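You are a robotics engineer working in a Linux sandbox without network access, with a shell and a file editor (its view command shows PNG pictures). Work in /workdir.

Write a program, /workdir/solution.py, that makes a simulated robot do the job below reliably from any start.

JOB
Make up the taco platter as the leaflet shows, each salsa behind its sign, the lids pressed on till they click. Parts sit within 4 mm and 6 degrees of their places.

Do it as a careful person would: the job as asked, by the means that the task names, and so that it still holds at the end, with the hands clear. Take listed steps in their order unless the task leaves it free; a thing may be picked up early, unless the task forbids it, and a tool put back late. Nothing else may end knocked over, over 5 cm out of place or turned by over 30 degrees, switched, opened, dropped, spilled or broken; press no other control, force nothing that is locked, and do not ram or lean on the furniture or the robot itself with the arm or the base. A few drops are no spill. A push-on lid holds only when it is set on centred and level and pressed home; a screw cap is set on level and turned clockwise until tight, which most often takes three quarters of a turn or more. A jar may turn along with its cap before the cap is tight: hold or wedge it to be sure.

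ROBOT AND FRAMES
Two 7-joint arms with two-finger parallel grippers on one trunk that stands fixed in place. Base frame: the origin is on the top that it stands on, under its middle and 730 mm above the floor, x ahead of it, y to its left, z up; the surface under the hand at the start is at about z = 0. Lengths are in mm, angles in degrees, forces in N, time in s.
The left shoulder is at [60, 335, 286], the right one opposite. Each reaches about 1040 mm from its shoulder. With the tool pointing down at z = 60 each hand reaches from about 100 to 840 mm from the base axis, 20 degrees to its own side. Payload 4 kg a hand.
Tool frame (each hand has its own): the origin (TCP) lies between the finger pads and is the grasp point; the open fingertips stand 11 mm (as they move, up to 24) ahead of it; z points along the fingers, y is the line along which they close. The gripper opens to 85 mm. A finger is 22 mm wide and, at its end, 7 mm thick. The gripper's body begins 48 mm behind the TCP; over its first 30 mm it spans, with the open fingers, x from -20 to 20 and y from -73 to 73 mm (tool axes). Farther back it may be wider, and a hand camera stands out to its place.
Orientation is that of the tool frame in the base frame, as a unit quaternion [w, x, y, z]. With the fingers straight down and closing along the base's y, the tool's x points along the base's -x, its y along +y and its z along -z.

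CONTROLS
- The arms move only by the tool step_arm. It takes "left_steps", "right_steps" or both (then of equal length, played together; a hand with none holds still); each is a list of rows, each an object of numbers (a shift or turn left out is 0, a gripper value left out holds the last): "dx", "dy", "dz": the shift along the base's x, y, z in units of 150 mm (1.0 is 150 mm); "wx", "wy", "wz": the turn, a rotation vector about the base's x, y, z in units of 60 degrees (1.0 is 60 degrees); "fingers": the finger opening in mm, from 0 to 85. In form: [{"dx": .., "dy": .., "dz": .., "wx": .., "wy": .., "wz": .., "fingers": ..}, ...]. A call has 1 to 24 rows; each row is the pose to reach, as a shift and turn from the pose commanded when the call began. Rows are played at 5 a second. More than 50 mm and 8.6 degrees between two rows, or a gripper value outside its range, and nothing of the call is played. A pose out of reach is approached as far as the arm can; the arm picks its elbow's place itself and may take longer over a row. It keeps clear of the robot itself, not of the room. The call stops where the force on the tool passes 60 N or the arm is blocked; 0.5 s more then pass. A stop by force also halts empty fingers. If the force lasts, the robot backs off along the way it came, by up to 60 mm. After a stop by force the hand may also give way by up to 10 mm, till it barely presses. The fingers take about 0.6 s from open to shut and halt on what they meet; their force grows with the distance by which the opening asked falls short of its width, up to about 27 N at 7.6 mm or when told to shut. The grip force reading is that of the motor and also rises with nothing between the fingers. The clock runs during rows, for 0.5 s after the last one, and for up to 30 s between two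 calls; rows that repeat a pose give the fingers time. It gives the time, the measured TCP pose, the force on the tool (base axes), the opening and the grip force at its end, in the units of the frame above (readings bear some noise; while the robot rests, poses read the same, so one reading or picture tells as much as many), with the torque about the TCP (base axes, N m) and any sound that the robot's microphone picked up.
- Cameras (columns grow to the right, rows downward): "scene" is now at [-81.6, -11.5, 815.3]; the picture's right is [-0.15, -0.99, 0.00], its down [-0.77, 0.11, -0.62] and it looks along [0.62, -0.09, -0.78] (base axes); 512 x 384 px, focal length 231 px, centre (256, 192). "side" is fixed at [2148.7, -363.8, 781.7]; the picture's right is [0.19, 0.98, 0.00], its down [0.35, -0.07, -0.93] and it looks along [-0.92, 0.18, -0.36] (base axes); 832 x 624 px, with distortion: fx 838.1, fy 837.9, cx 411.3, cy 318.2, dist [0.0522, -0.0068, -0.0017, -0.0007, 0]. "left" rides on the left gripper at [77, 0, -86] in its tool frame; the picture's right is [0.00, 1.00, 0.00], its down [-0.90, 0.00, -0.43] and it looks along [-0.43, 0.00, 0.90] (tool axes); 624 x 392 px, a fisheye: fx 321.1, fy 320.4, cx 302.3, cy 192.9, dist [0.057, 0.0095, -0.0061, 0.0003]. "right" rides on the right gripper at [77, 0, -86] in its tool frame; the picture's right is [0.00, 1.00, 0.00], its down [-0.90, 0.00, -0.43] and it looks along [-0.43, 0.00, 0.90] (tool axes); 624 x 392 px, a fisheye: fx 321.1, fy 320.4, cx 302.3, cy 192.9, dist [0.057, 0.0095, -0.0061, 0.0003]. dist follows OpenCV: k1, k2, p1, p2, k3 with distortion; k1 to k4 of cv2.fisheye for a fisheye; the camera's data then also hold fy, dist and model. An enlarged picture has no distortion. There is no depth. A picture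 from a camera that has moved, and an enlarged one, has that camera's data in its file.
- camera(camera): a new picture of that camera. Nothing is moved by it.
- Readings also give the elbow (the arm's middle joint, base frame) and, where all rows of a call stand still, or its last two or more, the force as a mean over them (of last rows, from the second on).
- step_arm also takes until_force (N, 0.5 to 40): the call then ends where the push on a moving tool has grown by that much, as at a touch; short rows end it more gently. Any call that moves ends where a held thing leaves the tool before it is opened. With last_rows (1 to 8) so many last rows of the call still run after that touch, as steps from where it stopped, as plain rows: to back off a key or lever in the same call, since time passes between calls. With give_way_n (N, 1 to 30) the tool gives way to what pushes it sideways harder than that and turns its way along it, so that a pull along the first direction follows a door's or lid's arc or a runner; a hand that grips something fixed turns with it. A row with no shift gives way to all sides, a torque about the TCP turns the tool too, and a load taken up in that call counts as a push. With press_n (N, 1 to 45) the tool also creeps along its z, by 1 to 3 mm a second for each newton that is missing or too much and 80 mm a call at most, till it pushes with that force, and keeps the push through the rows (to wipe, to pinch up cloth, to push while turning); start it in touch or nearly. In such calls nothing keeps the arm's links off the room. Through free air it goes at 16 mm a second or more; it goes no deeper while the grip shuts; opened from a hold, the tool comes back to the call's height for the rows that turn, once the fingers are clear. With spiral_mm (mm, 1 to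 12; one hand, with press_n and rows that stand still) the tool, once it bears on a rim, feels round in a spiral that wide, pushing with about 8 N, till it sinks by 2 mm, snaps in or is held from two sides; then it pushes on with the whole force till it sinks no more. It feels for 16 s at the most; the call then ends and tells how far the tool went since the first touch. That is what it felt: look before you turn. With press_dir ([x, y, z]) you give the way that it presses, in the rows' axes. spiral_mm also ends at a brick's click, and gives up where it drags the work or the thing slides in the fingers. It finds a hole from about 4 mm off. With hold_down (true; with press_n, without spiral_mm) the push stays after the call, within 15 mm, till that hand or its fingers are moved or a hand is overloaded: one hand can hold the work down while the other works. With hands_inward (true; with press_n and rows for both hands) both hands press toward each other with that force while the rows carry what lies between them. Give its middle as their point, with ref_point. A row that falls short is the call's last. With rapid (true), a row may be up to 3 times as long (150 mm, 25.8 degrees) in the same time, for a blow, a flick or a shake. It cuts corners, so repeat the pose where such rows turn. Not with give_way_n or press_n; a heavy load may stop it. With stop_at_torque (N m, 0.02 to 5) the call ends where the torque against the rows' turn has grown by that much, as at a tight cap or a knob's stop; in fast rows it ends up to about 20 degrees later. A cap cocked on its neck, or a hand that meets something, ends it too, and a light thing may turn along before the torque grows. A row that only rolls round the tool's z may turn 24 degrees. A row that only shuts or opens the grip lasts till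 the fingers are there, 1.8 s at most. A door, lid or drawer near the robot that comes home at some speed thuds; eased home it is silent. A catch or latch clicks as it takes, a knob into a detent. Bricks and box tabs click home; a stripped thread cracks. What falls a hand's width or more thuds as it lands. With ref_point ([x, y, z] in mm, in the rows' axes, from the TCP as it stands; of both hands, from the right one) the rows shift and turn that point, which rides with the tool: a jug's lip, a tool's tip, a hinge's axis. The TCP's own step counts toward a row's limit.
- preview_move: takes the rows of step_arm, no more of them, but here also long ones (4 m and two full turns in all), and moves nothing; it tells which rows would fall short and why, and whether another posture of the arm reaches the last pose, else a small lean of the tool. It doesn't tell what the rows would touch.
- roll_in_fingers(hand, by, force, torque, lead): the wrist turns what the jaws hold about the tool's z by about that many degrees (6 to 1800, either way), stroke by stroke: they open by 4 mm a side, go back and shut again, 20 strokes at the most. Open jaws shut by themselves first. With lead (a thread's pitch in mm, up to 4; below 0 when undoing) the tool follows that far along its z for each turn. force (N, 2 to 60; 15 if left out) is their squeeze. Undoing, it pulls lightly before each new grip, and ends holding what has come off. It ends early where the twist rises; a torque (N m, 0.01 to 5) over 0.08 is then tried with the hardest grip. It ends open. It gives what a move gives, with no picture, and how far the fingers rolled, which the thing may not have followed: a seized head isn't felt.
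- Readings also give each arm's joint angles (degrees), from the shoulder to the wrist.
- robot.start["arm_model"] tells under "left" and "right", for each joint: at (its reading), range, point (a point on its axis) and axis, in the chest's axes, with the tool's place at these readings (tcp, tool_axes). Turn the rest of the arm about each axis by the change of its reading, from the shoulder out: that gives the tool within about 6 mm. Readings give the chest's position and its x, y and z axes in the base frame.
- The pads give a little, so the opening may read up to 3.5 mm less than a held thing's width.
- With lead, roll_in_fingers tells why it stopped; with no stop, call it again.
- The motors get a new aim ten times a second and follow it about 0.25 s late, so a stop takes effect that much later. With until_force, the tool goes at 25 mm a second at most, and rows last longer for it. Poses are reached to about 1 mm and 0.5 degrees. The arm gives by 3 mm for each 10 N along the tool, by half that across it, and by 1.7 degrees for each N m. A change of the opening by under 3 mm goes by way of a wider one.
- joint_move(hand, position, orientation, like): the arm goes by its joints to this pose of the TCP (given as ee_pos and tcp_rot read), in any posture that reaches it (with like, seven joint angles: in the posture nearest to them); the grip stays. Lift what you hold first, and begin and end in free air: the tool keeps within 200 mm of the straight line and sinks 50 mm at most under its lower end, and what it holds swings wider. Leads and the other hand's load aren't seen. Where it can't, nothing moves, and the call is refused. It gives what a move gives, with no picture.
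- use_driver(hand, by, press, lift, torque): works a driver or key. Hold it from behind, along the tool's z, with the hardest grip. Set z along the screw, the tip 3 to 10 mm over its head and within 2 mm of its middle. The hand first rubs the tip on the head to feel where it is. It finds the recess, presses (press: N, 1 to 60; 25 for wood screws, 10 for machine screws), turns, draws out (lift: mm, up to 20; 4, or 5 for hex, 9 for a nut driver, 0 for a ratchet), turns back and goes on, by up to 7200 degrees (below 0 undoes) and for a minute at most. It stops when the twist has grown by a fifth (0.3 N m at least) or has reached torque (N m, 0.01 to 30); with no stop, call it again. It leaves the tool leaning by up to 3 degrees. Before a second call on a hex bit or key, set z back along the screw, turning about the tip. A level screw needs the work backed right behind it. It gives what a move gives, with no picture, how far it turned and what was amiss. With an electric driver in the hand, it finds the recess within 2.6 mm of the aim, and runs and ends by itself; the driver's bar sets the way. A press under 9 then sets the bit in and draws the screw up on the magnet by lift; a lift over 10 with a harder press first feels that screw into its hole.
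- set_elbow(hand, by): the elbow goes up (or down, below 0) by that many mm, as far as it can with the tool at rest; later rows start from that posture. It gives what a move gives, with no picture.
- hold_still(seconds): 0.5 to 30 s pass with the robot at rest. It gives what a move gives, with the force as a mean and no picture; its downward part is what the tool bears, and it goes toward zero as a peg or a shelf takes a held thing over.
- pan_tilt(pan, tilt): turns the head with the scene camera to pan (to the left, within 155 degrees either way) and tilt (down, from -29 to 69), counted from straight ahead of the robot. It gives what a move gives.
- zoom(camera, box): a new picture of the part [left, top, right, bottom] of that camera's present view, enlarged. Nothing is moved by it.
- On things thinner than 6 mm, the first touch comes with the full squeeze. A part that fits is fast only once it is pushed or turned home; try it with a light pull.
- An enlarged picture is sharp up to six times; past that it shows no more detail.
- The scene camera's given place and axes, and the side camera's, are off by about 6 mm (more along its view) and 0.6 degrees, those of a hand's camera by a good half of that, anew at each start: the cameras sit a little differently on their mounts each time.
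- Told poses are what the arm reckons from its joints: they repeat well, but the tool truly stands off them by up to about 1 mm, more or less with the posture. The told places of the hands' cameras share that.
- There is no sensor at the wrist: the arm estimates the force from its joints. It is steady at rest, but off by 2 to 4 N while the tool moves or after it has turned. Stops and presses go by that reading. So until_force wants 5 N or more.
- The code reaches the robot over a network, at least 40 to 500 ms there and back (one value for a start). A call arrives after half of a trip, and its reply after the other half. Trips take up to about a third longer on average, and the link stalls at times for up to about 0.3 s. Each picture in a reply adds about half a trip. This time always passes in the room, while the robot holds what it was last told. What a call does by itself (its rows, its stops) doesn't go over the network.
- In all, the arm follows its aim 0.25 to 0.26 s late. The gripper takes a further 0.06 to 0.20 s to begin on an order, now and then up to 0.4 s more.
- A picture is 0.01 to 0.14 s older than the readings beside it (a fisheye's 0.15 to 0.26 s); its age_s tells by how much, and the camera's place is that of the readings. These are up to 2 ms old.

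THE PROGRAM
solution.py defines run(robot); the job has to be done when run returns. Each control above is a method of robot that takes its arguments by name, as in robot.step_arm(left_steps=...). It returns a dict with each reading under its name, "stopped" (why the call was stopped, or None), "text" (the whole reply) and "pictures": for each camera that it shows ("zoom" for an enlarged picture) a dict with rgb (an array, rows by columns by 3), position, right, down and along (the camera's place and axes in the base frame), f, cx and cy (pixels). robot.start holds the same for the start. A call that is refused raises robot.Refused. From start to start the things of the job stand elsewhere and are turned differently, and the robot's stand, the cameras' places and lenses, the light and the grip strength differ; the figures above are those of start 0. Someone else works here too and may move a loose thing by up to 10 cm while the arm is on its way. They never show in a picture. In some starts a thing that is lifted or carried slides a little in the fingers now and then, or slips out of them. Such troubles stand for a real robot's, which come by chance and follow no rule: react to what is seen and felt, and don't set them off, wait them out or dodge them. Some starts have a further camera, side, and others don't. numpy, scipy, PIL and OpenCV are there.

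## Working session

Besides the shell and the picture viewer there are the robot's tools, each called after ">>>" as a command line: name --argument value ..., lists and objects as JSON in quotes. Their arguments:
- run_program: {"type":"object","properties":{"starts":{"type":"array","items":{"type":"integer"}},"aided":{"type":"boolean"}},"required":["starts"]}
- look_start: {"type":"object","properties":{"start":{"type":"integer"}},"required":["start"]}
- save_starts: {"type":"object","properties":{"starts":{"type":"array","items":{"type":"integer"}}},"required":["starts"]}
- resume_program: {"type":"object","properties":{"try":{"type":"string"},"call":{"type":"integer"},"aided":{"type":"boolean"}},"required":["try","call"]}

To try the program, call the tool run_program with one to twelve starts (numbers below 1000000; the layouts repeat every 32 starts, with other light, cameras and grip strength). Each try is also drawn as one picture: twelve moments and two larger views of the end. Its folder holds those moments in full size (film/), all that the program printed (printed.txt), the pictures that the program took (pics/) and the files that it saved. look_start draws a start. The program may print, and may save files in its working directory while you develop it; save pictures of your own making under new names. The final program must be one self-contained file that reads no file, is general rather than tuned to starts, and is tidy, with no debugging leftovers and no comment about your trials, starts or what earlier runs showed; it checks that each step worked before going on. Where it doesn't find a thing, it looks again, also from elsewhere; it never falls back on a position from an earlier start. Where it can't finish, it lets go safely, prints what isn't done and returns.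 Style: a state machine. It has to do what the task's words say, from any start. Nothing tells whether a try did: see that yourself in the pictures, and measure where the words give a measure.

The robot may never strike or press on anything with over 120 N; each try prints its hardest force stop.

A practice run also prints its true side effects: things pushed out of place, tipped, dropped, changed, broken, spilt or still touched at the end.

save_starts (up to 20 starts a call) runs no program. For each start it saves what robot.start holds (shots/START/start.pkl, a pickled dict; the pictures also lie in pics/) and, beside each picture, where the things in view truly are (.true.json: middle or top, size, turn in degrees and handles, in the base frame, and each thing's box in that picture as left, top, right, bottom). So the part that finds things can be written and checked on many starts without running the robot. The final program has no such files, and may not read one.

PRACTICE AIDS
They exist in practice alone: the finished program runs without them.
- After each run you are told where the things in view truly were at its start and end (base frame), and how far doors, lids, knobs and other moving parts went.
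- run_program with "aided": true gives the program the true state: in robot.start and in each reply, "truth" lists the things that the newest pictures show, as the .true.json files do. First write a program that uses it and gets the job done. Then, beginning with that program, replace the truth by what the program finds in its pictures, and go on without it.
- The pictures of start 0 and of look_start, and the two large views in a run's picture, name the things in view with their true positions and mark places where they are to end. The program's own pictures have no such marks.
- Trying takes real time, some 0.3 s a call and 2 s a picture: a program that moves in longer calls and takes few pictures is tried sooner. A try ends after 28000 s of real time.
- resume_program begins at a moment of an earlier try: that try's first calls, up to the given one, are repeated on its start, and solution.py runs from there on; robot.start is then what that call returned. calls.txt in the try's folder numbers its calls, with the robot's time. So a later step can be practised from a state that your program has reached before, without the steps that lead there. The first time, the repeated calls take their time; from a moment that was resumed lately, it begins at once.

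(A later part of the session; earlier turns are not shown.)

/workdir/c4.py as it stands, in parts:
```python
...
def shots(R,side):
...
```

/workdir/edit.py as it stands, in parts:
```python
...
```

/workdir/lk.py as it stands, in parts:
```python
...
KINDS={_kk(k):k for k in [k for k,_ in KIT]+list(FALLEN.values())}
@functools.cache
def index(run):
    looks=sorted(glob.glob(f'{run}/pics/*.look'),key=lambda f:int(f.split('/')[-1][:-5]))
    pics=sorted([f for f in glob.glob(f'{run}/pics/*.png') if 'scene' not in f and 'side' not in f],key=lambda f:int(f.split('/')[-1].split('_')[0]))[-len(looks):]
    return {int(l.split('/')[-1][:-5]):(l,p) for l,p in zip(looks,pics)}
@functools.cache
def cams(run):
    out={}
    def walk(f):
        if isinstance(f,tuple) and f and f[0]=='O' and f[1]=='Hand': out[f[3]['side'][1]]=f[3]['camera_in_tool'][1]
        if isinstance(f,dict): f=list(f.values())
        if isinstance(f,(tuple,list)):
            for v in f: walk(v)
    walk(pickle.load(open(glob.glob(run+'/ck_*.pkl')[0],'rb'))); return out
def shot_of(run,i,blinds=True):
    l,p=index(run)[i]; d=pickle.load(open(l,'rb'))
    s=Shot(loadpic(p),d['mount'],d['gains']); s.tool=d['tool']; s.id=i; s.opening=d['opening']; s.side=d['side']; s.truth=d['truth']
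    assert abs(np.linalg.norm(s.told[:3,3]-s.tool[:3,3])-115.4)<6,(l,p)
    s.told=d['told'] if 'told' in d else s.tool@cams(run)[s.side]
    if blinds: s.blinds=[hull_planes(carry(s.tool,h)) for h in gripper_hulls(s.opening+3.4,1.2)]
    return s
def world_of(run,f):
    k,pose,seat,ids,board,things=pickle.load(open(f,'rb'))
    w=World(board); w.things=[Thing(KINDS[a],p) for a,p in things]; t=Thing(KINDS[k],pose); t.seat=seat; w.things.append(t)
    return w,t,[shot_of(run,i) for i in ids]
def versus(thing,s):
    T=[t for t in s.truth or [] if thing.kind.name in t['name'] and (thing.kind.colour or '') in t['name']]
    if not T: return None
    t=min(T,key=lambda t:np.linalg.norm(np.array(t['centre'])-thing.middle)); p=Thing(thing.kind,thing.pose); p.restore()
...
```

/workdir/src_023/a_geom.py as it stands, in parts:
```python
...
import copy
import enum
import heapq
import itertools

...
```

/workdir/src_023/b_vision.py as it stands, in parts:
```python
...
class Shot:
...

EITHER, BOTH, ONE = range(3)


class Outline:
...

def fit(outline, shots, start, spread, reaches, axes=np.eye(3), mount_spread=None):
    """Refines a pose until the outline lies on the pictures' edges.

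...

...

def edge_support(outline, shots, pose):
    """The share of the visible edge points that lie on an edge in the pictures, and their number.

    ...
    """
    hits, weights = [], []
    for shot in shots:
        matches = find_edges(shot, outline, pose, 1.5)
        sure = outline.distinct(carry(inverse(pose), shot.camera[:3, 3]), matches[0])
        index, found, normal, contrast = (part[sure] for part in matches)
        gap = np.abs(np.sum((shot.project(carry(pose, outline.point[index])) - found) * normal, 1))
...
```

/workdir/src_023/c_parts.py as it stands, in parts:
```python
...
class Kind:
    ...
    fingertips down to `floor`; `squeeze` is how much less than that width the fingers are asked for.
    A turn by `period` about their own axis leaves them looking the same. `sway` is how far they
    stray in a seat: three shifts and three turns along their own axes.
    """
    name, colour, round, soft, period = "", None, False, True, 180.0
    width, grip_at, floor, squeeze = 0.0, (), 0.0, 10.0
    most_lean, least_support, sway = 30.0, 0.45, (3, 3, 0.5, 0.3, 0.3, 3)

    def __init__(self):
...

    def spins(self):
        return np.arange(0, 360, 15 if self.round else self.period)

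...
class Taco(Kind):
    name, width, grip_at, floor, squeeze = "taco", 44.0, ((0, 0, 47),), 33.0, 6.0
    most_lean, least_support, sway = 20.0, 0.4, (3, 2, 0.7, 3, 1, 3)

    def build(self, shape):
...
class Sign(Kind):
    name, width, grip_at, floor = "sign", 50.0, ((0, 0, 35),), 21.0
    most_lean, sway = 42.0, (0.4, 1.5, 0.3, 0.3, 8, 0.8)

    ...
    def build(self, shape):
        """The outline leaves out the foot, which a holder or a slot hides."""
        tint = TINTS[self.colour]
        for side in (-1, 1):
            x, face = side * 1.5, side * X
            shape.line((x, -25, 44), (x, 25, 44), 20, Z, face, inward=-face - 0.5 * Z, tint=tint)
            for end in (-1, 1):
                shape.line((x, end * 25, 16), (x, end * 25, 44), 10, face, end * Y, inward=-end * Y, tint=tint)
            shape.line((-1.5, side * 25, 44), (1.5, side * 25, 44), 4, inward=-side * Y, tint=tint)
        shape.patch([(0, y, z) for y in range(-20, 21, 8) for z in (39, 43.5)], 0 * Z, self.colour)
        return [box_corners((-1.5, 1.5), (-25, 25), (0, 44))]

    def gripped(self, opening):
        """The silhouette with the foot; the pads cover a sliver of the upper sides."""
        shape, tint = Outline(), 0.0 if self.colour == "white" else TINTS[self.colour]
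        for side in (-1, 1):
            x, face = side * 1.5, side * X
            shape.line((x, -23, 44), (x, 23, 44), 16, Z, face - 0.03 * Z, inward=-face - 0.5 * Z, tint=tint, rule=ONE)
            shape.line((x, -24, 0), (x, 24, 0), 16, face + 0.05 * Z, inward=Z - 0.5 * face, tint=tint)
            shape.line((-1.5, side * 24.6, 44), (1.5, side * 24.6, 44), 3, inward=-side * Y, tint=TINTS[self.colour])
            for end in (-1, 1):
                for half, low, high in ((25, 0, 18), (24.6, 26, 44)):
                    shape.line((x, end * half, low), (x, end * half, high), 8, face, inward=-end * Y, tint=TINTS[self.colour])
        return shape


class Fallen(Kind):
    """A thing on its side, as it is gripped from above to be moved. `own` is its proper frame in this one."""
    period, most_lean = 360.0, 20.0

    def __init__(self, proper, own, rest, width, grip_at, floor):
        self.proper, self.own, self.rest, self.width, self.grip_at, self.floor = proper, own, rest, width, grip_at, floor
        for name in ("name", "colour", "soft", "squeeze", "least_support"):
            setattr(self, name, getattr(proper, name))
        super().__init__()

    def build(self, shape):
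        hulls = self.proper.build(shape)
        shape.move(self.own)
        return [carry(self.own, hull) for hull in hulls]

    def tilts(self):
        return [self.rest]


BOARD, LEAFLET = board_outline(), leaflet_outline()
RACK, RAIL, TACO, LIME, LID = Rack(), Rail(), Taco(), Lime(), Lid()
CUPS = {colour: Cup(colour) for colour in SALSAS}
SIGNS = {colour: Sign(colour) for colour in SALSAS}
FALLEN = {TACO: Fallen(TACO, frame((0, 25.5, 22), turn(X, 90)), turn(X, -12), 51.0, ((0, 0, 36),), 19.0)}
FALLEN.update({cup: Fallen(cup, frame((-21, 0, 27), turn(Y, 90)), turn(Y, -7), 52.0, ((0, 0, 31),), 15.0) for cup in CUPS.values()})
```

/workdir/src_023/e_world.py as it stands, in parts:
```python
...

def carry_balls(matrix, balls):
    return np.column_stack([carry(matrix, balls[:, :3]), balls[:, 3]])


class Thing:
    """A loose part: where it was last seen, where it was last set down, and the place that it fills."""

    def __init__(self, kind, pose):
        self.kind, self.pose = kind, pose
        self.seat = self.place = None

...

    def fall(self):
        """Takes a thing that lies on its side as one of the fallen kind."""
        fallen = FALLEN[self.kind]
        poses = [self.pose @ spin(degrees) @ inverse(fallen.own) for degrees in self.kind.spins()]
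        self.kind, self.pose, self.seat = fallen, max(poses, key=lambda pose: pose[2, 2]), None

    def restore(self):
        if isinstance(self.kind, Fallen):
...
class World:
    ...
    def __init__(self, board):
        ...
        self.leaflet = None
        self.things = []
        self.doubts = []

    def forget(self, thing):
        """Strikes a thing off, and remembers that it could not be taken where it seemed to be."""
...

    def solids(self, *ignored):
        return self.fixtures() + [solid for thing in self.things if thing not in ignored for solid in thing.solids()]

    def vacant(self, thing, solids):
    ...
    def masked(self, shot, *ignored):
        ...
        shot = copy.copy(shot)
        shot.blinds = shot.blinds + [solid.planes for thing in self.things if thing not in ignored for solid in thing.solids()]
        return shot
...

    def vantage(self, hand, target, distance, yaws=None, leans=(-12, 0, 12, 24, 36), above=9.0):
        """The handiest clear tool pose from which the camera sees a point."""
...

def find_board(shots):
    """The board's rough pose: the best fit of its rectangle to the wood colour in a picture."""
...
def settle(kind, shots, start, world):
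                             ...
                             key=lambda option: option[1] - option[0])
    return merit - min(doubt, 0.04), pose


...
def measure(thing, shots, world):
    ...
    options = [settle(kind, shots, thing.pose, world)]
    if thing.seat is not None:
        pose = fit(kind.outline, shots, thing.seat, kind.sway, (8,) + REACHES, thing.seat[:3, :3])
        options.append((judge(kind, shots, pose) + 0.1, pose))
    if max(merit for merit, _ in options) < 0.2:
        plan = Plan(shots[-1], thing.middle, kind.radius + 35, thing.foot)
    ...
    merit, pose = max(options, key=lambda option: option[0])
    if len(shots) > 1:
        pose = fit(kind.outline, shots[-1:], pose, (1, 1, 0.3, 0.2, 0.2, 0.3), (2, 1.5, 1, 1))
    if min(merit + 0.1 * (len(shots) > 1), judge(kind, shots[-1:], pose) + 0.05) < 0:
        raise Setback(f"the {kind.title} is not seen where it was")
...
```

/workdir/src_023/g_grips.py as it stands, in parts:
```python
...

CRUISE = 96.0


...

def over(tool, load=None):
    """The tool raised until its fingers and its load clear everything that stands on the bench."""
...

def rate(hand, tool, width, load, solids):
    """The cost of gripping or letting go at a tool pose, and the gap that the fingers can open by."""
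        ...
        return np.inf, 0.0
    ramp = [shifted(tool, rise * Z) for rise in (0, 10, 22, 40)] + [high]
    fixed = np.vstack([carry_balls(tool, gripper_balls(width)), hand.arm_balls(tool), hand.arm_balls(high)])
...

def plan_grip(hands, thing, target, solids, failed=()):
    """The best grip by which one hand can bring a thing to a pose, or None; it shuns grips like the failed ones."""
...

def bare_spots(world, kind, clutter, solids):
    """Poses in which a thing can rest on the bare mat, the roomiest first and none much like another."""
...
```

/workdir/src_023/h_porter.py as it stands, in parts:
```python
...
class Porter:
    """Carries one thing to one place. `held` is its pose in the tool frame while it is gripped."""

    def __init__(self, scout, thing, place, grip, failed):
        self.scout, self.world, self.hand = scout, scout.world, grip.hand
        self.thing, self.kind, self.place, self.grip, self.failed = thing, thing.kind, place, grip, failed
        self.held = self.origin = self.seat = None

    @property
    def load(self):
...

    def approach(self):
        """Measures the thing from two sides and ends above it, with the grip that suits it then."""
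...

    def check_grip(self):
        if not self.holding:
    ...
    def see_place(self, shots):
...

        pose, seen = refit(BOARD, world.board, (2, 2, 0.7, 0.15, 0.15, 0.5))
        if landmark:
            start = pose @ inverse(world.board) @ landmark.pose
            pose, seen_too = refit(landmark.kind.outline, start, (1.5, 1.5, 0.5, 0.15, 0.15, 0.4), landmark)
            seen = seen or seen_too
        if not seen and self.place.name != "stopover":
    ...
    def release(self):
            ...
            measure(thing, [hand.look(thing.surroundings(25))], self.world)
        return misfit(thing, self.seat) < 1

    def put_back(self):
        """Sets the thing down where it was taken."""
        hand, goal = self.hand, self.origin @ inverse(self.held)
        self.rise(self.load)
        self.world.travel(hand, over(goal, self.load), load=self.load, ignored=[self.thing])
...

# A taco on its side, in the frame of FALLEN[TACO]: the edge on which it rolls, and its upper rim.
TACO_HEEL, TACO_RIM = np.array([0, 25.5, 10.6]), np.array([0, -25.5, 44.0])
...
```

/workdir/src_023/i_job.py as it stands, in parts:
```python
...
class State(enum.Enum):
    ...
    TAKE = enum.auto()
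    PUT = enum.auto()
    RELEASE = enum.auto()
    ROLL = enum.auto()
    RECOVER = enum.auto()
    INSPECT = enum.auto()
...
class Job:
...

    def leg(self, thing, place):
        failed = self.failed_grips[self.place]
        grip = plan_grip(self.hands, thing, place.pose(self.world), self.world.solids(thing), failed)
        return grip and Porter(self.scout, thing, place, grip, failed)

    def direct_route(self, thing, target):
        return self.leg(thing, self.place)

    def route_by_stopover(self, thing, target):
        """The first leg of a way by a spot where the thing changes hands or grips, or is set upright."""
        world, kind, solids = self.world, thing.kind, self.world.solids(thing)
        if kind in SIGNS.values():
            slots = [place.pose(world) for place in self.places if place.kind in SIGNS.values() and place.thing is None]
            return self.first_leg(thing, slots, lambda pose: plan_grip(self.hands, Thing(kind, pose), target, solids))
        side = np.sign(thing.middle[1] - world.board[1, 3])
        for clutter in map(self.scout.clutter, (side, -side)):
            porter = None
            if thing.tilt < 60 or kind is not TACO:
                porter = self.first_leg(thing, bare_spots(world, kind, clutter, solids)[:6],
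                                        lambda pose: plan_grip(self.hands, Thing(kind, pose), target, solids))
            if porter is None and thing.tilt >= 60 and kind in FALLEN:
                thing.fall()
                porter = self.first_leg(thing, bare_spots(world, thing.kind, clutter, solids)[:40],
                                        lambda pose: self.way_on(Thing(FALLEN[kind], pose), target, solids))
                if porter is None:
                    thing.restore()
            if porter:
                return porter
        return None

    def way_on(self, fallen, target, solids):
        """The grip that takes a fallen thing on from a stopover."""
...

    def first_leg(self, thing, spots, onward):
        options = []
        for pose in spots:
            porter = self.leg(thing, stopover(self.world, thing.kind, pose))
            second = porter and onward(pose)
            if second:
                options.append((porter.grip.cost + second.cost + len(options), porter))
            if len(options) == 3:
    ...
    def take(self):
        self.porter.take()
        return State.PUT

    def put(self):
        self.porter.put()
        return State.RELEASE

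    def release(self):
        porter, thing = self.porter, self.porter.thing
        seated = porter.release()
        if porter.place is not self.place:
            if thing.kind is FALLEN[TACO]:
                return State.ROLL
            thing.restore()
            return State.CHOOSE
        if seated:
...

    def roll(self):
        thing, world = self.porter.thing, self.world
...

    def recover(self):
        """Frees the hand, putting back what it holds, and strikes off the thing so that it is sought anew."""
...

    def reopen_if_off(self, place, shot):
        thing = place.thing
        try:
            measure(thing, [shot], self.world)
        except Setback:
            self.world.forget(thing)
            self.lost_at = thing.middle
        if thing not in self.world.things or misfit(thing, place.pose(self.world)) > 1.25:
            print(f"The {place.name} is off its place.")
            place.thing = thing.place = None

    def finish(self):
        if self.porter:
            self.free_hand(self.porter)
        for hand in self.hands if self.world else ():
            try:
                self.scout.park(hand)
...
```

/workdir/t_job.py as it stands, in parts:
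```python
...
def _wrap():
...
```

View /workdir/view/a.png

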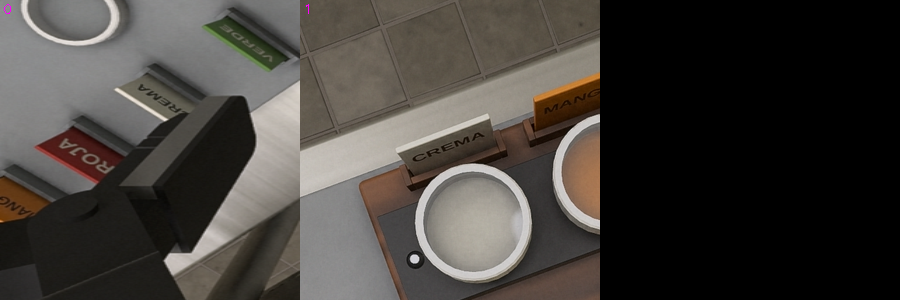

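```bash
cd /workdir; cat > ed1.py <<'E'
from edit import *
A,B,C,D,W,F,G,H,J=['src/'+n+'.py' for n in 'a_geom b_vision c_parts d_arm e_world f_survey g_grips h_porter i_job'.split()]
sub(A,'import enum\n','import enum\nimport functools\n')

# ---- fit with play between the shots
between(B,'def fit(outline','def edge_support','''def fit(outline, shots, start, spread, reaches, axes=np.eye(3), mount_spread=()):
    """Refines a pose until the outline lies on the pictures' edges.

    `spread` is how far it may stray from `start`: three shifts and three turns along `axes`. With a
    `mount_spread` the camera mount that the shots share is refined as well. The arm stands a little
    off its reading in each posture, so all shots but the last may see the thing slightly shifted.
    """
    sigma = np.array([*spread, *mount_spread] + [ARM_PLAY] * 2 * (len(shots) - 1), float)
    first_mount, first_play = shots[0].mount.copy(), 6 + len(mount_spread)

    def poses_of(values):
        pose = frame(start[:3, 3] + axes @ values[:3], turn(axes @ values[3:6], 1.0) @ start[:3, :3])
        return [shifted(pose, (x, y, 0)) for x, y in values[first_play:].reshape(-1, 2)] + [pose]

    def mount_of(values):
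        return first_mount @ nudge(values[6:12])

    def gaps(values, matches):
        parts = []
        for shot, pose, (index, found, normal, _) in zip(shots, poses_of(values), matches):
            camera = shot.told @ mount_of(values) if mount_spread else shot.camera
            parts.append(np.sum((shot.pixels(carry(inverse(camera) @ pose, outline.point[index])) - found) * normal, 1))
        return np.concatenate(parts)

    values = np.zeros(len(sigma))
    for reach in reaches:
        matches = [find_edges(shot, outline, pose, reach) for shot, pose in zip(shots, poses_of(values))]
        contrast = np.concatenate([match[3] for match in matches])
        if len(contrast) < 8:
            break
        gap = gaps(values, matches)
        slopes = np.column_stack([(gaps(values + 0.02 * unit_step, matches) - gap) / 0.02
                                  for unit_step in np.eye(len(sigma))])
        cut = max(0.3, 0.4 * reach)
        change = np.zeros(len(sigma))
        for round_ in range(7):
            wide = cut * (2.0 if round_ < 2 else 1.0)
            weight = contrast ** 2 / (contrast ** 2 + 64) / (1 + ((gap + slopes @ change) / wide) ** 2) ** 2
            weight /= (2 * cut) ** 2
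            change = -np.linalg.solve(slopes.T @ (slopes * weight[:, None]) + np.diag(sigma ** -2),
                                      slopes.T @ (weight * gap) + values / sigma ** 2)
        values = values + change
        if mount_spread:
            shots[0].mount[:] = mount_of(values)
    return poses_of(values)[-1]


''')
sub(B,'EITHER, BOTH, ONE = range(3)\n','EITHER, BOTH, ONE = range(3)\nARM_PLAY = 0.6\n')
sub(B,'''    hits, weights = [], []
    for shot in shots:
        matches = find_edges(shot, outline, pose, 1.5)
''','''    hits, weights = [], []
    poses = [fit(outline, [shot], pose, (ARM_PLAY, ARM_PLAY, 0.01, 0.01, 0.01, 0.01), (2, 1.2)) for shot in shots[:-1]] + [pose]
    for shot, pose in zip(shots, poses):
        matches = find_edges(shot, outline, pose, 1.5)
''')

# ---- kinds
sub(C,'''    A turn by `period` about their own axis leaves them looking the same. `sway` is how far they
    stray in a seat: three shifts and three turns along their own axes.
    """''','''    From the other hand they are taken at one of `catch_at`, where that differs. A turn by `period`
    about their own axis leaves them looking the same. `sway` is how far they stray in a seat: three
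    shifts and three turns along their own axes; `rocks` are the turns about y at which they rest there.
    """''')
sub(C,'''    width, grip_at, floor, squeeze = 0.0, (), 0.0, 10.0
    most_lean, least_support, sway = 30.0, 0.45, (3, 3, 0.5, 0.3, 0.3, 3)
''','''    width, grip_at, catch_at, floor, squeeze = 0.0, (), (), 0.0, 10.0
    most_lean, least_support, sway, rocks = 30.0, 0.45, (3, 3, 0.5, 0.3, 0.3, 3), (0.0,)
''')
sub(C,'''    def spins(self):
''','''    def righted(self, pose, shot):
        """The pose with what the outline leaves open taken from a picture."""
        return pose

    def spins(self):
''')
sub(C,'''    most_lean, least_support, sway = 20.0, 0.4, (3, 2, 0.7, 3, 1, 3)
''','''    catch_at, most_lean, least_support, sway = ((-18, 0, 45), (18, 0, 45)), 20.0, 0.4, (3, 2, 0.7, 3, 1, 3)
''')
sub(C,'''    most_lean, sway = 42.0, (0.4, 1.5, 0.3, 0.3, 8, 0.8)''','''    most_lean, sway, rocks = 42.0, (0.4, 1.5, 0.3, 0.3, 5, 0.8), (0.0, -8.0, 8.0)''')
sub(C,'''"""The outline leaves out the foot, which a holder or a slot hides."""''','''"""The foot counts only when seen face on, as when lying flat; a holder or a slot hides it."""''')
sub(C,'''            x, face = side * 1.5, side * X
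            shape.line((x, -25, 44), (x, 25, 44), 20, Z, face, inward=-face - 0.5 * Z, tint=tint)
            for end in (-1, 1):
                shape.line((x, end * 25, 16), (x, end * 25, 44), 10, face, end * Y, inward=-end * Y, tint=tint)
''','''            x, face, flat = side * 1.5, side * X, unit(side * X - 1.2 * Z)
            shape.line((x, -25, 44), (x, 25, 44), 20, Z, face, inward=-face - 0.5 * Z, tint=tint)
            shape.line((x, -25, 0), (x, 25, 0), 20, flat, inward=Z, tint=tint, faint=55)
            for end in (-1, 1):
                shape.line((x, end * 25, 16), (x, end * 25, 44), 10, face, end * Y, inward=-end * Y, tint=tint)
                shape.line((x, end * 25, 0), (x, end * 25, 16), 6, flat, inward=-end * Y, tint=tint, faint=55)
            shape.patch([(x, y, z) for y in (-18, 0, 18) for z in (5, 22)], flat, self.colour)
''')
sub(C,'''        return [box_corners((-1.5, 1.5), (-25, 25), (0, 44))]

''','''        return [box_corners((-1.5, 1.5), (-25, 25), (0, 44))]

    def tilts(self):
        return [np.eye(3), turn(Y, 90)]

    def righted(self, pose, shot):
        """Both faces bear the word in their upper half, which tells a flat sign's top from its foot."""
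        if abs(pose[2, 2]) > 0.6:
            return pose
        band = np.array([(0, y, z) for y in np.arange(-19, 19, 0.7) for z in (26, 28, 30, 32)])
        options = [pose, pose @ frame((0, 0, 44), turn(X, 180))]
        return max(options, key=lambda option: shot.sample(shot.project(carry(option, band))).std(axis=0).sum())

''')
between(C,'class Fallen(Kind):','BOARD, LEAFLET =','''class Fallen(Kind):
    """A thing on its side, as it is gripped from above to be handed over. `own` is its proper frame in this one."""
    period = 360.0

    def __init__(self, proper, own, rest, **grip):
        self.proper, self.own, self.rest = proper, own, rest
        for name in ("name", "colour", "soft", "squeeze", "least_support"):
            setattr(self, name, getattr(proper, name))
        vars(self).update(grip)
        super().__init__()

    def build(self, shape):
        hulls = self.proper.build(shape)
        shape.move(self.own)
        return [carry(self.own, hull) for hull in hulls]

    def tilts(self):
        return [self.rest]

    def righted(self, pose, shot):
        return self.like(self.proper.righted(pose @ self.own, shot))

    def like(self, pose):
        """The pose of this kind that matches a pose of the proper kind."""
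        return max((pose @ spin(degrees) @ inverse(self.own) for degrees in self.proper.spins()), key=lambda option: option[2, 2])


''')
between(C,'FALLEN = {TACO',None,'''FALLEN = {fallen.proper: fallen for fallen in (
    Fallen(TACO, frame((0, 25.5, 22), turn(X, 90)), turn(X, -12),
           width=51.0, grip_at=((-18, 0, 36), (18, 0, 36)), floor=19.0, most_lean=20.0),
    *(Fallen(cup, frame((-21, 0, 27), turn(Y, 90)), turn(Y, -7), width=48.0, grip_at=((-15, 0, 30),), floor=15.0, most_lean=20.0)
      for cup in CUPS.values()),
    *(Fallen(sign, frame((-22, 0, 1.5), turn(Y, 90)), np.eye(3), width=50.0, grip_at=((-18, 0, 3),), floor=0.3, most_lean=0.0)
      for sign in SIGNS.values()))}
''')

# ---- world
between(W,'''    def fall(self):''','''    def restore(self):''','''    def fall(self):
        """Takes a thing that lies on its side as one of the fallen kind."""
        self.kind, self.pose, self.seat = FALLEN[self.kind], FALLEN[self.kind].like(self.pose), None
        return self

''')
sub(W,'''def carry_balls(matrix, balls):
    return np.column_stack([carry(matrix, balls[:, :3]), balls[:, 3]])
''','''def carry_balls(matrix, balls):
    return np.column_stack([carry(matrix, balls[:, :3]), balls[:, 3]])


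def gripper_solids(tool, *openings):
    """A gripper with its wrist and its camera, as an obstacle for the other."""
    hulls = [hull for opening in openings for hull in gripper_hulls(opening, 0.0)]
    hulls += [drum_corners([(46, -310), (46, -75)]), box_corners((30, 102), (-48, 48), (-124, -84))]
    return [Solid.around(carry(tool, hull)) for hull in hulls]
''')
sub(W,'''        self.things = []
        self.doubts = []
''','''        self.things = []
        self.doubts = []
        self.other_hand = []
''')
sub(W,'''        return self.fixtures() + [solid for thing in self.things if thing not in ignored for solid in thing.solids()]
''','''        return self.fixtures() + self.movables(*ignored)
''')
sub(W,'''    def solids(self, *ignored):''','''    def movables(self, *ignored):
        return self.other_hand + [solid for thing in self.things if thing not in ignored for solid in thing.solids()]

    def solids(self, *ignored):''')
sub(W,'''[solid.planes for thing in self.things if thing not in ignored for solid in thing.solids()]''','''[solid.planes for solid in self.movables(*ignored)]''')
between(W,'    def vantage(self','def find_board','''    def vantage(self, hand, target, distance, yaws=None, leans=(-12, 0, 12, 24, 36), above=9.0, like=None):
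        """The handiest clear tool pose from which the camera sees a point, turned `like` the present one or another."""
        solids, body, like = self.solids(), gripper_balls(85.0), hand.tool if like is None else like
        yaws = lean_and_yaw(like[:3, :3])[1] + np.arange(-180, 180, 20) if yaws is None else yaws

        def cost(option):
            pose, lean = option
            turning = abs(hand.twist(pose) - hand.twist(like))
            room = clearance(solids, np.vstack([carry_balls(pose, body), hand.arm_balls(pose)]))
            return (100 * max(0.0, hand.strain(pose) - 0.6) + 2 * max(0.0, 25 - room) + 0.1 * turning + 0.1 * abs(lean)
                    + 0.3 * max(0.0, 14 - hand.slope(pose)))

        return min(((hand.viewpoint(target, distance, yaw, lean, above), lean) for yaw in yaws for lean in leans), key=cost)[0]


''')
sub(W,'''    return merit - min(doubt, 0.04), pose
''','''    return merit - min(doubt, 0.04), kind.righted(pose, shots[-1])
''')
sub(W,'''    if thing.seat is not None:
        pose = fit(kind.outline, shots, thing.seat, kind.sway, (8,) + REACHES, thing.seat[:3, :3])
        options.append((judge(kind, shots, pose) + 0.1, pose))
''','''    for rock in kind.rocks if thing.seat is not None else ():
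        start = thing.seat @ frame(rotation=turn(Y, rock))
        pose = fit(kind.outline, shots, start, kind.sway, REACHES[2:] if rock else (8,) + REACHES, thing.seat[:3, :3])
        options.append((judge(kind, shots, pose) + 0.1, pose))
''')
sub(W,'''    if len(shots) > 1:
        pose = fit(kind.outline, shots[-1:], pose, (1, 1, 0.3, 0.2, 0.2, 0.3), (2, 1.5, 1, 1))
''','')

# ---- grips
between(G,'def over(tool','def rate(','''@functools.cache
def holds(kind, contacts):
    """The tool's poses on a kind of thing with their costs, the straightest first."""
    count = int(kind.most_lean / 5)
    shares = sorted(np.arange(-count, count + 1) / max(count, 1), key=abs)
    return [(6 * share ** 2 + 0.04 * max(0.0, -share * kind.most_lean),
             spin(side) @ hold_on(kind, turn(Z, side) @ contact, share * kind.most_lean))
            for share in shares for contact in contacts for side in ((0, 180) if isinstance(kind, Fallen) else (0,))]


def lifted(tool, rise):
    """The tool raised in the plane of its pads."""
    way = Z - tool[:3, 1] * np.clip(tool[2, 1], -0.5, 0.5)
    return shifted(tool, way * rise / way[2])


def over(tool, load=None):
    """The tool raised until its fingers and its load clear everything that stands on the bench."""
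    points = np.array([(x, y, 24.0) for x in (-11, 11) for y in (-45, 45)])
    lowest = carry(tool, points if load is None else np.vstack([points, load]))[:, 2].min()
    return lifted(tool, max(CRUISE - lowest, 12.0))


def drawn_back(tool, by=65.0):
    return tool @ frame((0, 0, -by))


''')
sub(G,'ramp = [shifted(tool, rise * Z) for','ramp = [lifted(tool, rise) for')
between(G,'def plan_grip(','def bare_spots','''def best_spin(hand, kind, hold, pose, spins, solids, bound):
    """The cost of holding a thing at a pose, with its best spin and gap; None for these where it exceeds the bound."""
    options, load = [], carry(inverse(hold), kind.corners)
    for degrees in spins if bound > 0 else ():
        tool = pose @ spin(degrees) @ hold
        ease = 0.006 * abs(hand.twist(tool)) + (angle_between(tool[:3, 2], -Z) / 40) ** 2 + 20 * tool[2, 1] ** 2
        ease += 0.04 * max(0.0, 12 - hand.slope(shifted(tool, 90 * Z)))
        options.append((ease + 6 * hand.strain(tool) ** 2, ease, degrees, tool))
    found = (bound, None)
    for least, ease, degrees, tool in sorted(options, key=lambda option: option[0]):
        if least < found[0]:
            cost, gap = rate(hand, tool, kind.width, load, solids)
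            found = min(found, (cost + ease, (degrees, gap)), key=lambda option: option[0])
    return found


def shunned(hand, hold, failed):
    return sum(2.0 for grip in failed if grip.hand is hand and angle_apart(grip.hold, hold) < 8)


def plan_grip(hands, thing, target, solids, failed=()):
    """The best grip by which one hand can bring a thing to a pose, or None; it shuns grips like the failed ones."""
    kind, best = thing.kind, None
    for (base, hold), hand in itertools.product(holds(kind, kind.grip_at), hands):
        base += shunned(hand, hold, failed)
        bound = (best.cost if best else WORST_GRIP) - base
        put_cost, put = best_spin(hand, kind, hold, target, kind.spins(), solids, bound)
        take_cost, take = best_spin(hand, kind, hold, thing.pose, kind.spins(), solids, bound - put_cost)
        if take:
            best = Grip(base + put_cost + take_cost, hand, hold, take, put)
    return best


class Handover:
    """Plans how one hand picks up a fallen thing and the other takes it over to bring it to a pose."""
    GAP = 7.0

    def __init__(self, world, giver, taker, kind, target, solids):
        self.giver, self.taker, self.kind, self.solids = giver, taker, kind, solids
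        self.point = np.array([np.clip(world.board[0, 3] - 185, 400, 500), 0.0, 180.0])
        self.puts = []
        for base, hold in holds(kind.proper, kind.proper.catch_at or kind.proper.grip_at):
            cost, put = best_spin(taker, kind.proper, hold, target, kind.proper.spins(), solids, WORST_GRIP)
            self.puts += [(base + cost, hold, put)] * (put is not None)
        self.puts.sort(key=lambda option: option[0])

    def pick(self, thing, failed):
        """The giver's best grip, or None."""
        takes, best = [], None
        for base, hold in holds(self.kind, self.kind.grip_at) if self.puts else ():
            cost, take = best_spin(self.giver, self.kind, hold, thing.pose, [0.0], self.solids, WORST_GRIP)
            takes += [(base + cost + shunned(self.giver, hold, failed), hold, take)] * (take is not None)
        for cost, hold, take in sorted(takes, key=lambda option: option[0]):
            catch, _ = self.catch(hold, (best.cost if best else WORST_GRIP) - cost)
            if catch:
                best = Grip(cost + catch.cost, self.giver, hold, take, (0.0, self.GAP))
        return best

    def catch(self, given, bound=WORST_GRIP):
        """The taker's best grip on a thing that the giver holds at `given`, and the giver's tool pose for it."""
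        proper, given, best = self.kind.proper, inverse(self.kind.own) @ given, (None, None)
        hindrance = gripper_solids(given, self.kind.width, self.kind.width + 2 * self.GAP)
        body = np.vstack([gripper_balls(proper.width), gripper_balls(proper.width + 2 * self.GAP)])
        for (base, hold, put), degrees in itertools.product(self.puts, proper.spins()):
            caught = spin(degrees) @ hold
            room = clearance(hindrance, carry_balls(caught, body), 12.0) if base < bound else 0.0
            for yaw in (0, -20, 20, -40, 40) if room > 3 else ():
                meeting = self.meeting(given, caught, yaw)
                cost = base + 0.03 * abs(yaw) + 0.08 * (12 - room) ** 2
                if cost < bound:
                    cost += self.effort(self.giver, meeting @ given) + self.effort(self.taker, meeting @ caught)
                if cost < bound:
                    bound, best = cost, (Grip(cost, self.taker, hold, (degrees, self.GAP), put), meeting @ given)
        return best

    def meeting(self, given, caught, yaw):
        """The thing's pose at which both tools lean alike, each toward its own side."""
        up, across = unit(-given[:3, 2] - caught[:3, 2]), unit(caught[:3, 2] - given[:3, 2]) * self.giver.outward
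        return frame(self.point, turn(Z, yaw) @ np.array([np.cross(across, up), across, up]))

    def effort(self, hand, tool):
        strain = max(hand.strain(tool), hand.strain(drawn_back(tool)))
        if strain > 0.9 or clearance(self.solids, np.vstack([carry_balls(tool, gripper_balls(85.0)), hand.arm_balls(tool)])) < 10:
            return np.inf
        return 6 * strain ** 2 + 0.006 * abs(hand.twist(tool))


''')
sub(G,'CRUISE = 96.0\n','CRUISE, WORST_GRIP = 96.0, 60.0\n')

# ---- porter
sub(H,'''        self.held = self.origin = self.seat = None
''','''        self.held = self.origin = self.seat = None
        self.skew = np.eye(4)
''')
between(H,'    def approach(self):','    def check_grip','''    def replan(self):
        return plan_grip([self.hand], self.thing, self.place.pose(self.world), self.world.solids(self.thing), self.failed)

    def approach(self):
        """Measures the thing from two sides and ends above it, with the grip that suits it then."""
        thing, kind, world, hand = self.thing, self.kind, self.world, self.hand
        self.scout.engage(hand)
        tool = thing.pose @ spin(self.grip.take_spin) @ self.grip.hold
        leans = np.clip(-lean_and_yaw(tool[:3, :3])[0][1], -10, 30) + np.array([0, -12, 12])
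        world.travel(hand, world.vantage(hand, thing.middle, 190 + 0.6 * kind.radius, None, leans, 14.0, tool), fingers=85)
        far = hand.look(thing.surroundings(30))
        measure(thing, [far], world)
        for _ in range(3):
            grip = self.replan()
            if grip is None:
                raise Setback(f"the {kind.title} cannot be gripped as planned")
            self.grip, planned = grip, thing.pose
            hand.set_fingers(kind.width + 2 * grip.take_gap)
            world.travel(hand, over(thing.pose @ spin(grip.take_spin) @ grip.hold))
            measure(thing, [far, hand.look(thing.surroundings(15))], world)
            if misfit(thing, planned) < 2.5:
                break
        self.origin = thing.pose = thing.pose @ spin(grip.take_spin)

    def take(self):
        self.hand.move(over(self.thing.pose @ self.grip.hold))
        self.close_on()
        self.rise(self.load)
        self.check_grip()

    def close_on(self):
        """Goes in gently, sees that the thing is between the fingers and grips it."""
        thing, kind, hand = self.thing, self.kind, self.hand
        goal = thing.pose @ self.grip.hold
        hand.feel(7.0, (goal, 5.0))
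        if np.linalg.norm(step_between(goal, hand.tool)[:3]) > 3.5:
            raise Setback(f"the fingers met something at the {kind.title}")
        if kind.floor < 1:
            hand.feel(5.5, (shifted(goal, -12 * Z), 1.2))
            goal[2, 3] = hand.tool[2, 3] + tip_depth(kind.width) - tip_depth(hand.opening) + kind.floor
        hand.trim(goal)
        shot = self.world.masked(hand.look(thing.surroundings(10)), thing)
        if edge_support(kind.outline, [shot], fit(kind.outline, [shot], thing.pose, (2, 2, 2, 2, 2, 2), (3, 2, 1.5, 1)))[0] < 0.25:
            raise Setback(f"the {kind.title} is not between the fingers")
        hand.set_fingers(kind.width - kind.squeeze)
        self.held = inverse(hand.tool) @ thing.pose
        self.held[1, 3] = inverse(self.grip.hold)[1, 3]
        self.check_grip()

''')
sub(H,'''        pose, seen = refit(BOARD, world.board, (2, 2, 0.7, 0.15, 0.15, 0.5))
        if landmark:
            start = pose @ inverse(world.board) @ landmark.pose
            pose, seen_too = refit(landmark.kind.outline, start, (1.5, 1.5, 0.5, 0.15, 0.15, 0.4), landmark)
''','''        pose, seen = refit(BOARD, world.board, (2, 2, 0.7, 0.15, 0.15, 0.5))
        self.skew = pose @ inverse(world.board)
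        if landmark:
            pose, seen_too = refit(landmark.kind.outline, self.skew @ landmark.pose, (1.5, 1.5, 0.5, 0.15, 0.15, 0.4), landmark)
''')
sub(H,'''    """Carries one thing to one place. `held` is its pose in the tool frame while it is gripped."""
''','''    """Carries one thing to one place.

    `held` is the thing's pose in the tool frame while it is gripped; `skew` takes the board to where
    the arm finds it in its posture over the place.
    """
''')
sub(H,'''        return misfit(thing, self.seat) < 1
''','''        seated = misfit(thing, self.seat) < 1
        thing.pose, thing.seat = inverse(self.skew) @ thing.pose, inverse(self.skew) @ thing.seat
        return seated
''')
sub(H,'''        hand, goal = self.hand, self.origin @ inverse(self.held)
''','''        if self.origin is None:
            raise Setback("it came from the other hand")
        hand, goal = self.hand, self.origin @ inverse(self.held)
''')
between(H,'# A taco on its side',None,'''class Giver(Porter):
    """Picks up a fallen thing and hands it over, so that the other hand holds it the right way up."""

    def __init__(self, scout, thing, place, grip, failed, handover):
        super().__init__(scout, thing, place, grip, failed)
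        self.kind, self.handover, self.taker = handover.kind, handover, None

    def replan(self):
        return self.handover.pick(self.thing, self.failed)

    def approach(self):
        self.thing.fall()
        super().approach()

    def present(self):
        """Holds the thing out to the other hand, and returns the grip for that hand."""
        for _ in range(2):
            self.see_load(self.hand.look(Thing(self.kind, self.hand.tool @ self.held).surroundings(25)))
            grip, tool = self.handover.catch(inverse(self.held))
            if grip is None:
                raise Setback(f"the {self.kind.title} cannot be handed over as it sits in the fingers")
            self.world.travel(self.hand, tool, load=self.load, ignored=[self.thing])
            self.check_grip()
        self.thing.pose = self.hand.tool @ self.held
        return grip

    def hand_over(self):
        """Has the other hand grip the thing; if that fails, that hand leaves again and this one still holds it."""
        thing, world, grip = self.thing, self.world, self.present()
        other = grip.hand
        thing.restore()
        thing.pose = thing.pose @ spin(grip.take_spin)
        taker = Porter(self.scout, thing, self.place, grip, self.failed)
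        world.other_hand = gripper_solids(self.hand.tool, self.hand.opening + 3)
        try:
            world.travel(other, drawn_back(thing.pose @ grip.hold), fingers=taker.kind.width + 2 * grip.take_gap)
            taker.close_on()
        except Setback:
            self.withdraw(taker)
            raise
        finally:
            world.other_hand = []
        return taker

    def withdraw(self, porter):
        """Opens one of the two hands and takes it away from the other."""
        porter.held = None
        porter.hand.set_fingers(porter.kind.width + 2 * Handover.GAP)
        porter.hand.move(drawn_back(porter.hand.tool), pace=12.0)
        self.scout.park(porter.hand)
''')

# ---- job
sub(J,'    ROLL = enum.auto()\n','')
sub(J,'    PUT = enum.auto()\n','    HAND_OVER = enum.auto()\n    PUT = enum.auto()\n')
between(J,'    def leg(self','    def first_leg','''    def leg(self, thing, place):
        """Who brings a thing to a place: one hand, or two in turn for a thing that lies on its side."""
        world, failed = self.world, self.failed_grips[self.place]
        target, solids = place.pose(world), world.solids(thing)
        grip = plan_grip(self.hands, thing, target, solids, failed)
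        options = [Porter(self.scout, thing, place, grip, failed)] if grip else []
        if not grip and thing.tilt > 45 and thing.kind in FALLEN:
            fallen = Thing(thing.kind, thing.pose).fall()
            for giver, taker in itertools.permutations(self.hands):
                handover = Handover(world, giver, taker, fallen.kind, target, solids)
                grip = handover.pick(fallen, failed)
                options += [Giver(self.scout, thing, place, grip, failed, handover)] if grip else []
        return min(options, key=lambda porter: porter.grip.cost, default=None)

    def direct_route(self, thing, target):
        return self.leg(thing, self.place)

    def route_by_stopover(self, thing, target):
        """The first leg of a way by a spot where the thing is gripped anew: for a sign, an empty slot."""
        world, kind, solids = self.world, thing.kind, self.world.solids(thing)
        if kind in SIGNS.values():
            slots = [place.pose(world) for place in self.places if place.kind in SIGNS.values() and place.thing is None]
            return self.first_leg(thing, slots, target)
        side = np.sign(thing.middle[1] - world.board[1, 3])
        for clutter in map(self.scout.clutter, (side, -side)):
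            porter = self.first_leg(thing, bare_spots(world, kind, clutter, solids)[:12], target)
            if porter:
                return porter
        return None

''')
sub(J,'''    def first_leg(self, thing, spots, onward):
        options = []
        for pose in spots:
            porter = self.leg(thing, stopover(self.world, thing.kind, pose))
            second = porter and onward(pose)
            if second:
''','''    def first_leg(self, thing, spots, target):
        options = []
        for pose in spots:
            second = plan_grip(self.hands, Thing(thing.kind, pose), target, self.world.solids(thing))
            porter = second and self.leg(thing, stopover(self.world, thing.kind, pose))
            if porter:
''')
sub(J,'''        self.porter.take()
        return State.PUT
''','''        self.porter.take()
        return State.HAND_OVER if isinstance(self.porter, Giver) else State.PUT

    def hand_over(self):
        giver = self.porter
        self.porter = giver.hand_over()
        self.scout.working = self.porter.hand
        giver.withdraw(giver)
        self.porter.check_grip()
        return State.PUT
''')
sub(J,'''            if thing.kind is FALLEN[TACO]:
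                return State.ROLL
            thing.restore()
''','')
between(J,'    def roll(self):','    def recover(self):','')
between(J,'    def reopen_if_off','    def finish(self):','''    def reopen_if_off(self, place, shot):
        """Takes a close look at a thing that does not seem to sit right, and believes that."""
        thing, seat = place.thing, place.pose(self.world)
        with contextlib.suppress(Setback):
            measure(thing, [shot], self.world)
            if misfit(thing, seat) < 1.25:
                return
        thing.pose = thing.seat = seat
        if not self.scout.confirm(thing):
            self.world.forget(thing)
            self.lost_at = thing.middle
        if thing not in self.world.things or misfit(thing, seat) > 1.25:
            print(f"The {place.name} is off its place.")
            place.thing = thing.place = None

''')
sub('t_job.py','State.ROLL','State.HAND_OVER')
E
python ed1.py && python build.py harness.py t_job.py && cat geofit.py | head -20; cat p1.py; python m1.py runs/023_start{38,35,62,50} | tail -30
```

```text
2447 lines
import glob,sys,pickle
from devlib import loadpic
for f in sorted(glob.glob('/workdir/src/[a-z]_*.py')): exec(compile(open(f).read(),f,'exec'))
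def draw(shot,outline,pose,scale=1,color=(255,0,255),img=None):
    img=shot.rgb.astype(np.uint8)[:,:,::-1].copy() if img is None else img
    idx=outline.showing(carry(inverse(pose),shot.camera[:3,3]))
    W=carry(pose,outline.point[idx])
    for pl in shot.blinds: W=W[~hidden_by(pl,shot.camera[:3,3],W)]
    for u in shot.project(W):
        if np.all(np.abs(u)<3000): cv2.circle(img,tuple(int(v) for v in np.round(u*8)),10,color,-1,cv2.LINE_AA,3)
    return img
def geofit(build,par,free,shots,reaches,verbose=True,cutmin=0.25):
    """build(par)->(outline, posefn(shot), mountfn(shot)); free: name->sigma"""
    names=list(free); p0=dict(par); par=dict(par)
    for reach in reaches:
        o,posef,mountf=build(par); C=[]
        for s in shots:
            s.mount=mountf(s); C.append(find_edges(s,o,posef(s),reach))
        def res(b):
            o,posef,mountf=b; out=[]
from geofit import *
from devlib import truth
import time
exec(open('devworld.py').read())
class R: pass
def setup(i):
    r=R(); r.start=pickle.load(open(f'shots/{i}/start.pkl','rb')); job=Job(r); T=truth(i)
    b=[t for t in T if 'board' in t['name']][0]
    w=World(frame(b['centre'],turn(Z,wrapped(b['yaw']-90,180)))); w.things=things_from_truth(T)
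    w.leaflet=frame(w.on_bench(-260,0,3),turn(Y,-30))
    w.things+=[Thing(LID,frame(w.on_bench(x,y,12))) for x in (-188,-100) for y in (235,322)]
    job.scout.world=w; job.places=platter(SALSAS)
    def clutter(side):
        P=[w.on_bench(x,y)[:2] for x in np.arange(-240,131,5) for y in (-460,460)]+[w.on_bench(x,y)[:2] for x in (-240,130) for y in np.arange(-460,461,5)]
        P+=[w.on_bench(x,y)[:2] for x in np.arange(-110,111,5) for y in (-170,170)]+[w.on_bench(x,y)[:2] for x in (-110,110) for y in np.arange(-170,171,5)]
        P+=[w.on_bench(x,y+d)[:2] for x in np.arange(10,71,5) for y in (-240,-320,-400) for d in (-16,16)]+[w.on_bench(x,y)[:2] for x in (-165,-90,-15,60) for y in np.arange(385,446,5)]
        for t in w.things: P+=list(carry(t.pose,t.kind.outline.point)[:,:2])
        P=np.array(P); P=P[(P[:,1]-w.board[1,3])*side>-10]
        return np.column_stack([P,np.full(len(P),30),np.zeros(len(P))])
    job.scout.clutter=clutter
    return job,w
if __name__=='__main__':
  for i in map(int,sys.argv[1:]):
    job,w=setup(i); t0=time.time(); line=[]
    for n in range(30):
        try: st=job.choose()
        except Setback as e: st=None
        if st is State.INSPECT: break
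        p=job.place
        if st is not State.APPROACH:
            line.append(p.kind.name+(':absent' if st else ':NONE')); p.thing=Thing(p.kind,p.pose(w)); p.thing.place=p; w.things.append(p.thing); continue
        po=job.porter; g=po.grip; t=po.thing
        if g.cost>8 or po.place is not p: line.append(p.kind.name[:3]+':%s%.0f/%.0f'%(g.hand.side[0].upper(),-lean_and_yaw(g.hold[:3,:3])[0][1],g.cost)+('' if po.place is p else '>%s%s'%('F'*isinstance(t.kind,Fallen),po.place.offset[:2,3].round())))
        t.pose=po.place.pose(w)
        if po.place is p: t.place=p; p.thing=t
        elif t.kind is FALLEN[TACO]: t.kind,t.pose=TACO,rolled(t).pose
        t.restore()
    print(i,w.board[:2,3],' '.join(line),round(time.time()-t0),flush=True)
38 238 1 orange cup m 0.63 [ 5.  -2.3  1.1] tilt 0.1/0
38 263 1 white cup m 0.69 [ 4.  -1.7  0.1] tilt 0.2/0
38 447 2 green sign m 0.42 [ 0.1  0.8 -4.8] tilt 0.5/0
38 450 2 green sign m 0.36 [-0.4  1.  -5.5] tilt 0.5/0
38 580 1 white sign m 0.46 [ 3.  -1.1  2.2] tilt 6.9/0
35 453 1 white sign m 0.02 [  1. -23.   0.] tilt 0.0/0
35 461 1 white sign m -9.00 [ 0.1  0.5 -0. ] tilt 0.8/0
35 471 1 white sign m -9.00 [ 0.2  0.2 -0. ] tilt 1.1/0
35 481 1 white sign m 0.08 [  0.4 -23.2   0. ] tilt 0.0/0
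50 332 2 orange cup m -9.00 [-0.4 -1.1 -0.3] tilt 84.3/83
50 407 2 orange cup m -9.00 [-0.3 -0.9 -0.2] tilt 83.8/83
50 439 2 orange cup m -9.00 [-0.2 -0.9 -0.9] tilt 83.9/83
50 492 2 orange cup m -9.00 [-0.3 -0.6 -0.4] tilt 83.6/83
50 526 2 orange cup m -9.00 [-0.6 -0.5 -0.6] tilt 84.0/83
50 579 2 orange cup m -9.00 [-0.3 -0.9 -0.4] tilt 83.8/83
15 of 184 median [1.08 0.51 0.36 0.18] 45 s
```

```bash
cd /workdir; cat > m2.py <<'E'
from lk import *
from montage import montage
# usage: m2.py cols scale run:id ...   replays a measure and shows hits (green) and misses (red)
def show(s,o,pose,crop=True):
    img=np.clip(s.rgb,0,255).astype(np.uint8)[:,:,::-1].copy()
    index,found,normal,contrast=find_edges(s,o,pose,1.5)
    sure=o.distinct(carry(inverse(pose),s.camera[:3,3]),index)
    px=s.project(carry(pose,o.point[index])); gap=np.abs(np.sum((px-found)*normal,1))
    hit=np.exp(-(gap/np.maximum(0.6,1.1*np.linalg.norm(normal,axis=1)))**4)*contrast**2/(contrast**2+36)
    c=px.mean(0) if len(px) else s.size/2; r=max(60,np.abs(px-c).max()*1.25) if len(px) else 300; k=300/r
    img=cv2.warpAffine(img,np.array([[k,0,300-k*c[0]],[0,k,300-k*c[1]]]),(600,600),flags=cv2.INTER_CUBIC)
    for u,h,su in zip((px-c)*k+300,hit,sure): cv2.circle(img,tuple(int(v) for v in np.round(u*8)),14,(255,200,0) if not su else (0,int(255*h),int(255*(1-h))),-1,cv2.LINE_AA,3)
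    return img
if __name__=='__main__':
  ims=[]; L=[]
  for a in sys.argv[3:]:
    r,i,*k=a.split(':'); run=glob.glob(f'runs/{r}')[0] if '_' in r else sorted(glob.glob(f'runs/*_start{r}'))[-1]
    for f in sorted(glob.glob(f'{run}/in{int(i):04d}_m*.pkl')):
        w,t,S=world_of(run,f)
        if k and k[0] not in t.kind.title: continue
        try: m=measure(t,S,w)
        except Setback: m=-9
        for s in S:
            s=w.masked(s,t); print(a,s.id,t.kind.title,'m %.2f'%m,np.round(edge_support(t.kind.outline,[s],t.pose),2),'col %.2f'%colour_support(t.kind.outline,[s],t.pose))
            ims.append(show(s,t.kind.outline,t.pose)); L.append(str(s.id))
  montage(ims,'view/a.png',int(sys.argv[1]),float(sys.argv[2]),labels=L)
E
python m2.py 4 0.55 023_start35:453:white 023_start35:461:"white s" 023_start50:332 023_start50:407 023_start38:447
```

```text
023_start35:453:white 453 white sign m 0.02 [ 0.47 66.  ] col 0.75
023_start35:461:white s 461 white sign m -9.00 [ 0.51 68.  ] col 0.50
023_start50:332 328 orange cup m -9.00 [ 0.94 79.  ] col 1.00
023_start50:332 332 orange cup m -9.00 [ 0.65 81.  ] col 0.31
023_start50:407 403 orange cup m -9.00 [ 0.96 79.  ] col 1.00
023_start50:407 407 orange cup m -9.00 [ 0.69 81.  ] col 0.31
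023_start38:447 444 green sign m 0.42 [ 0.12 53.  ] col 1.00
023_start38:447 447 green sign m 0.42 [ 0.91 68.  ] col 1.00
```

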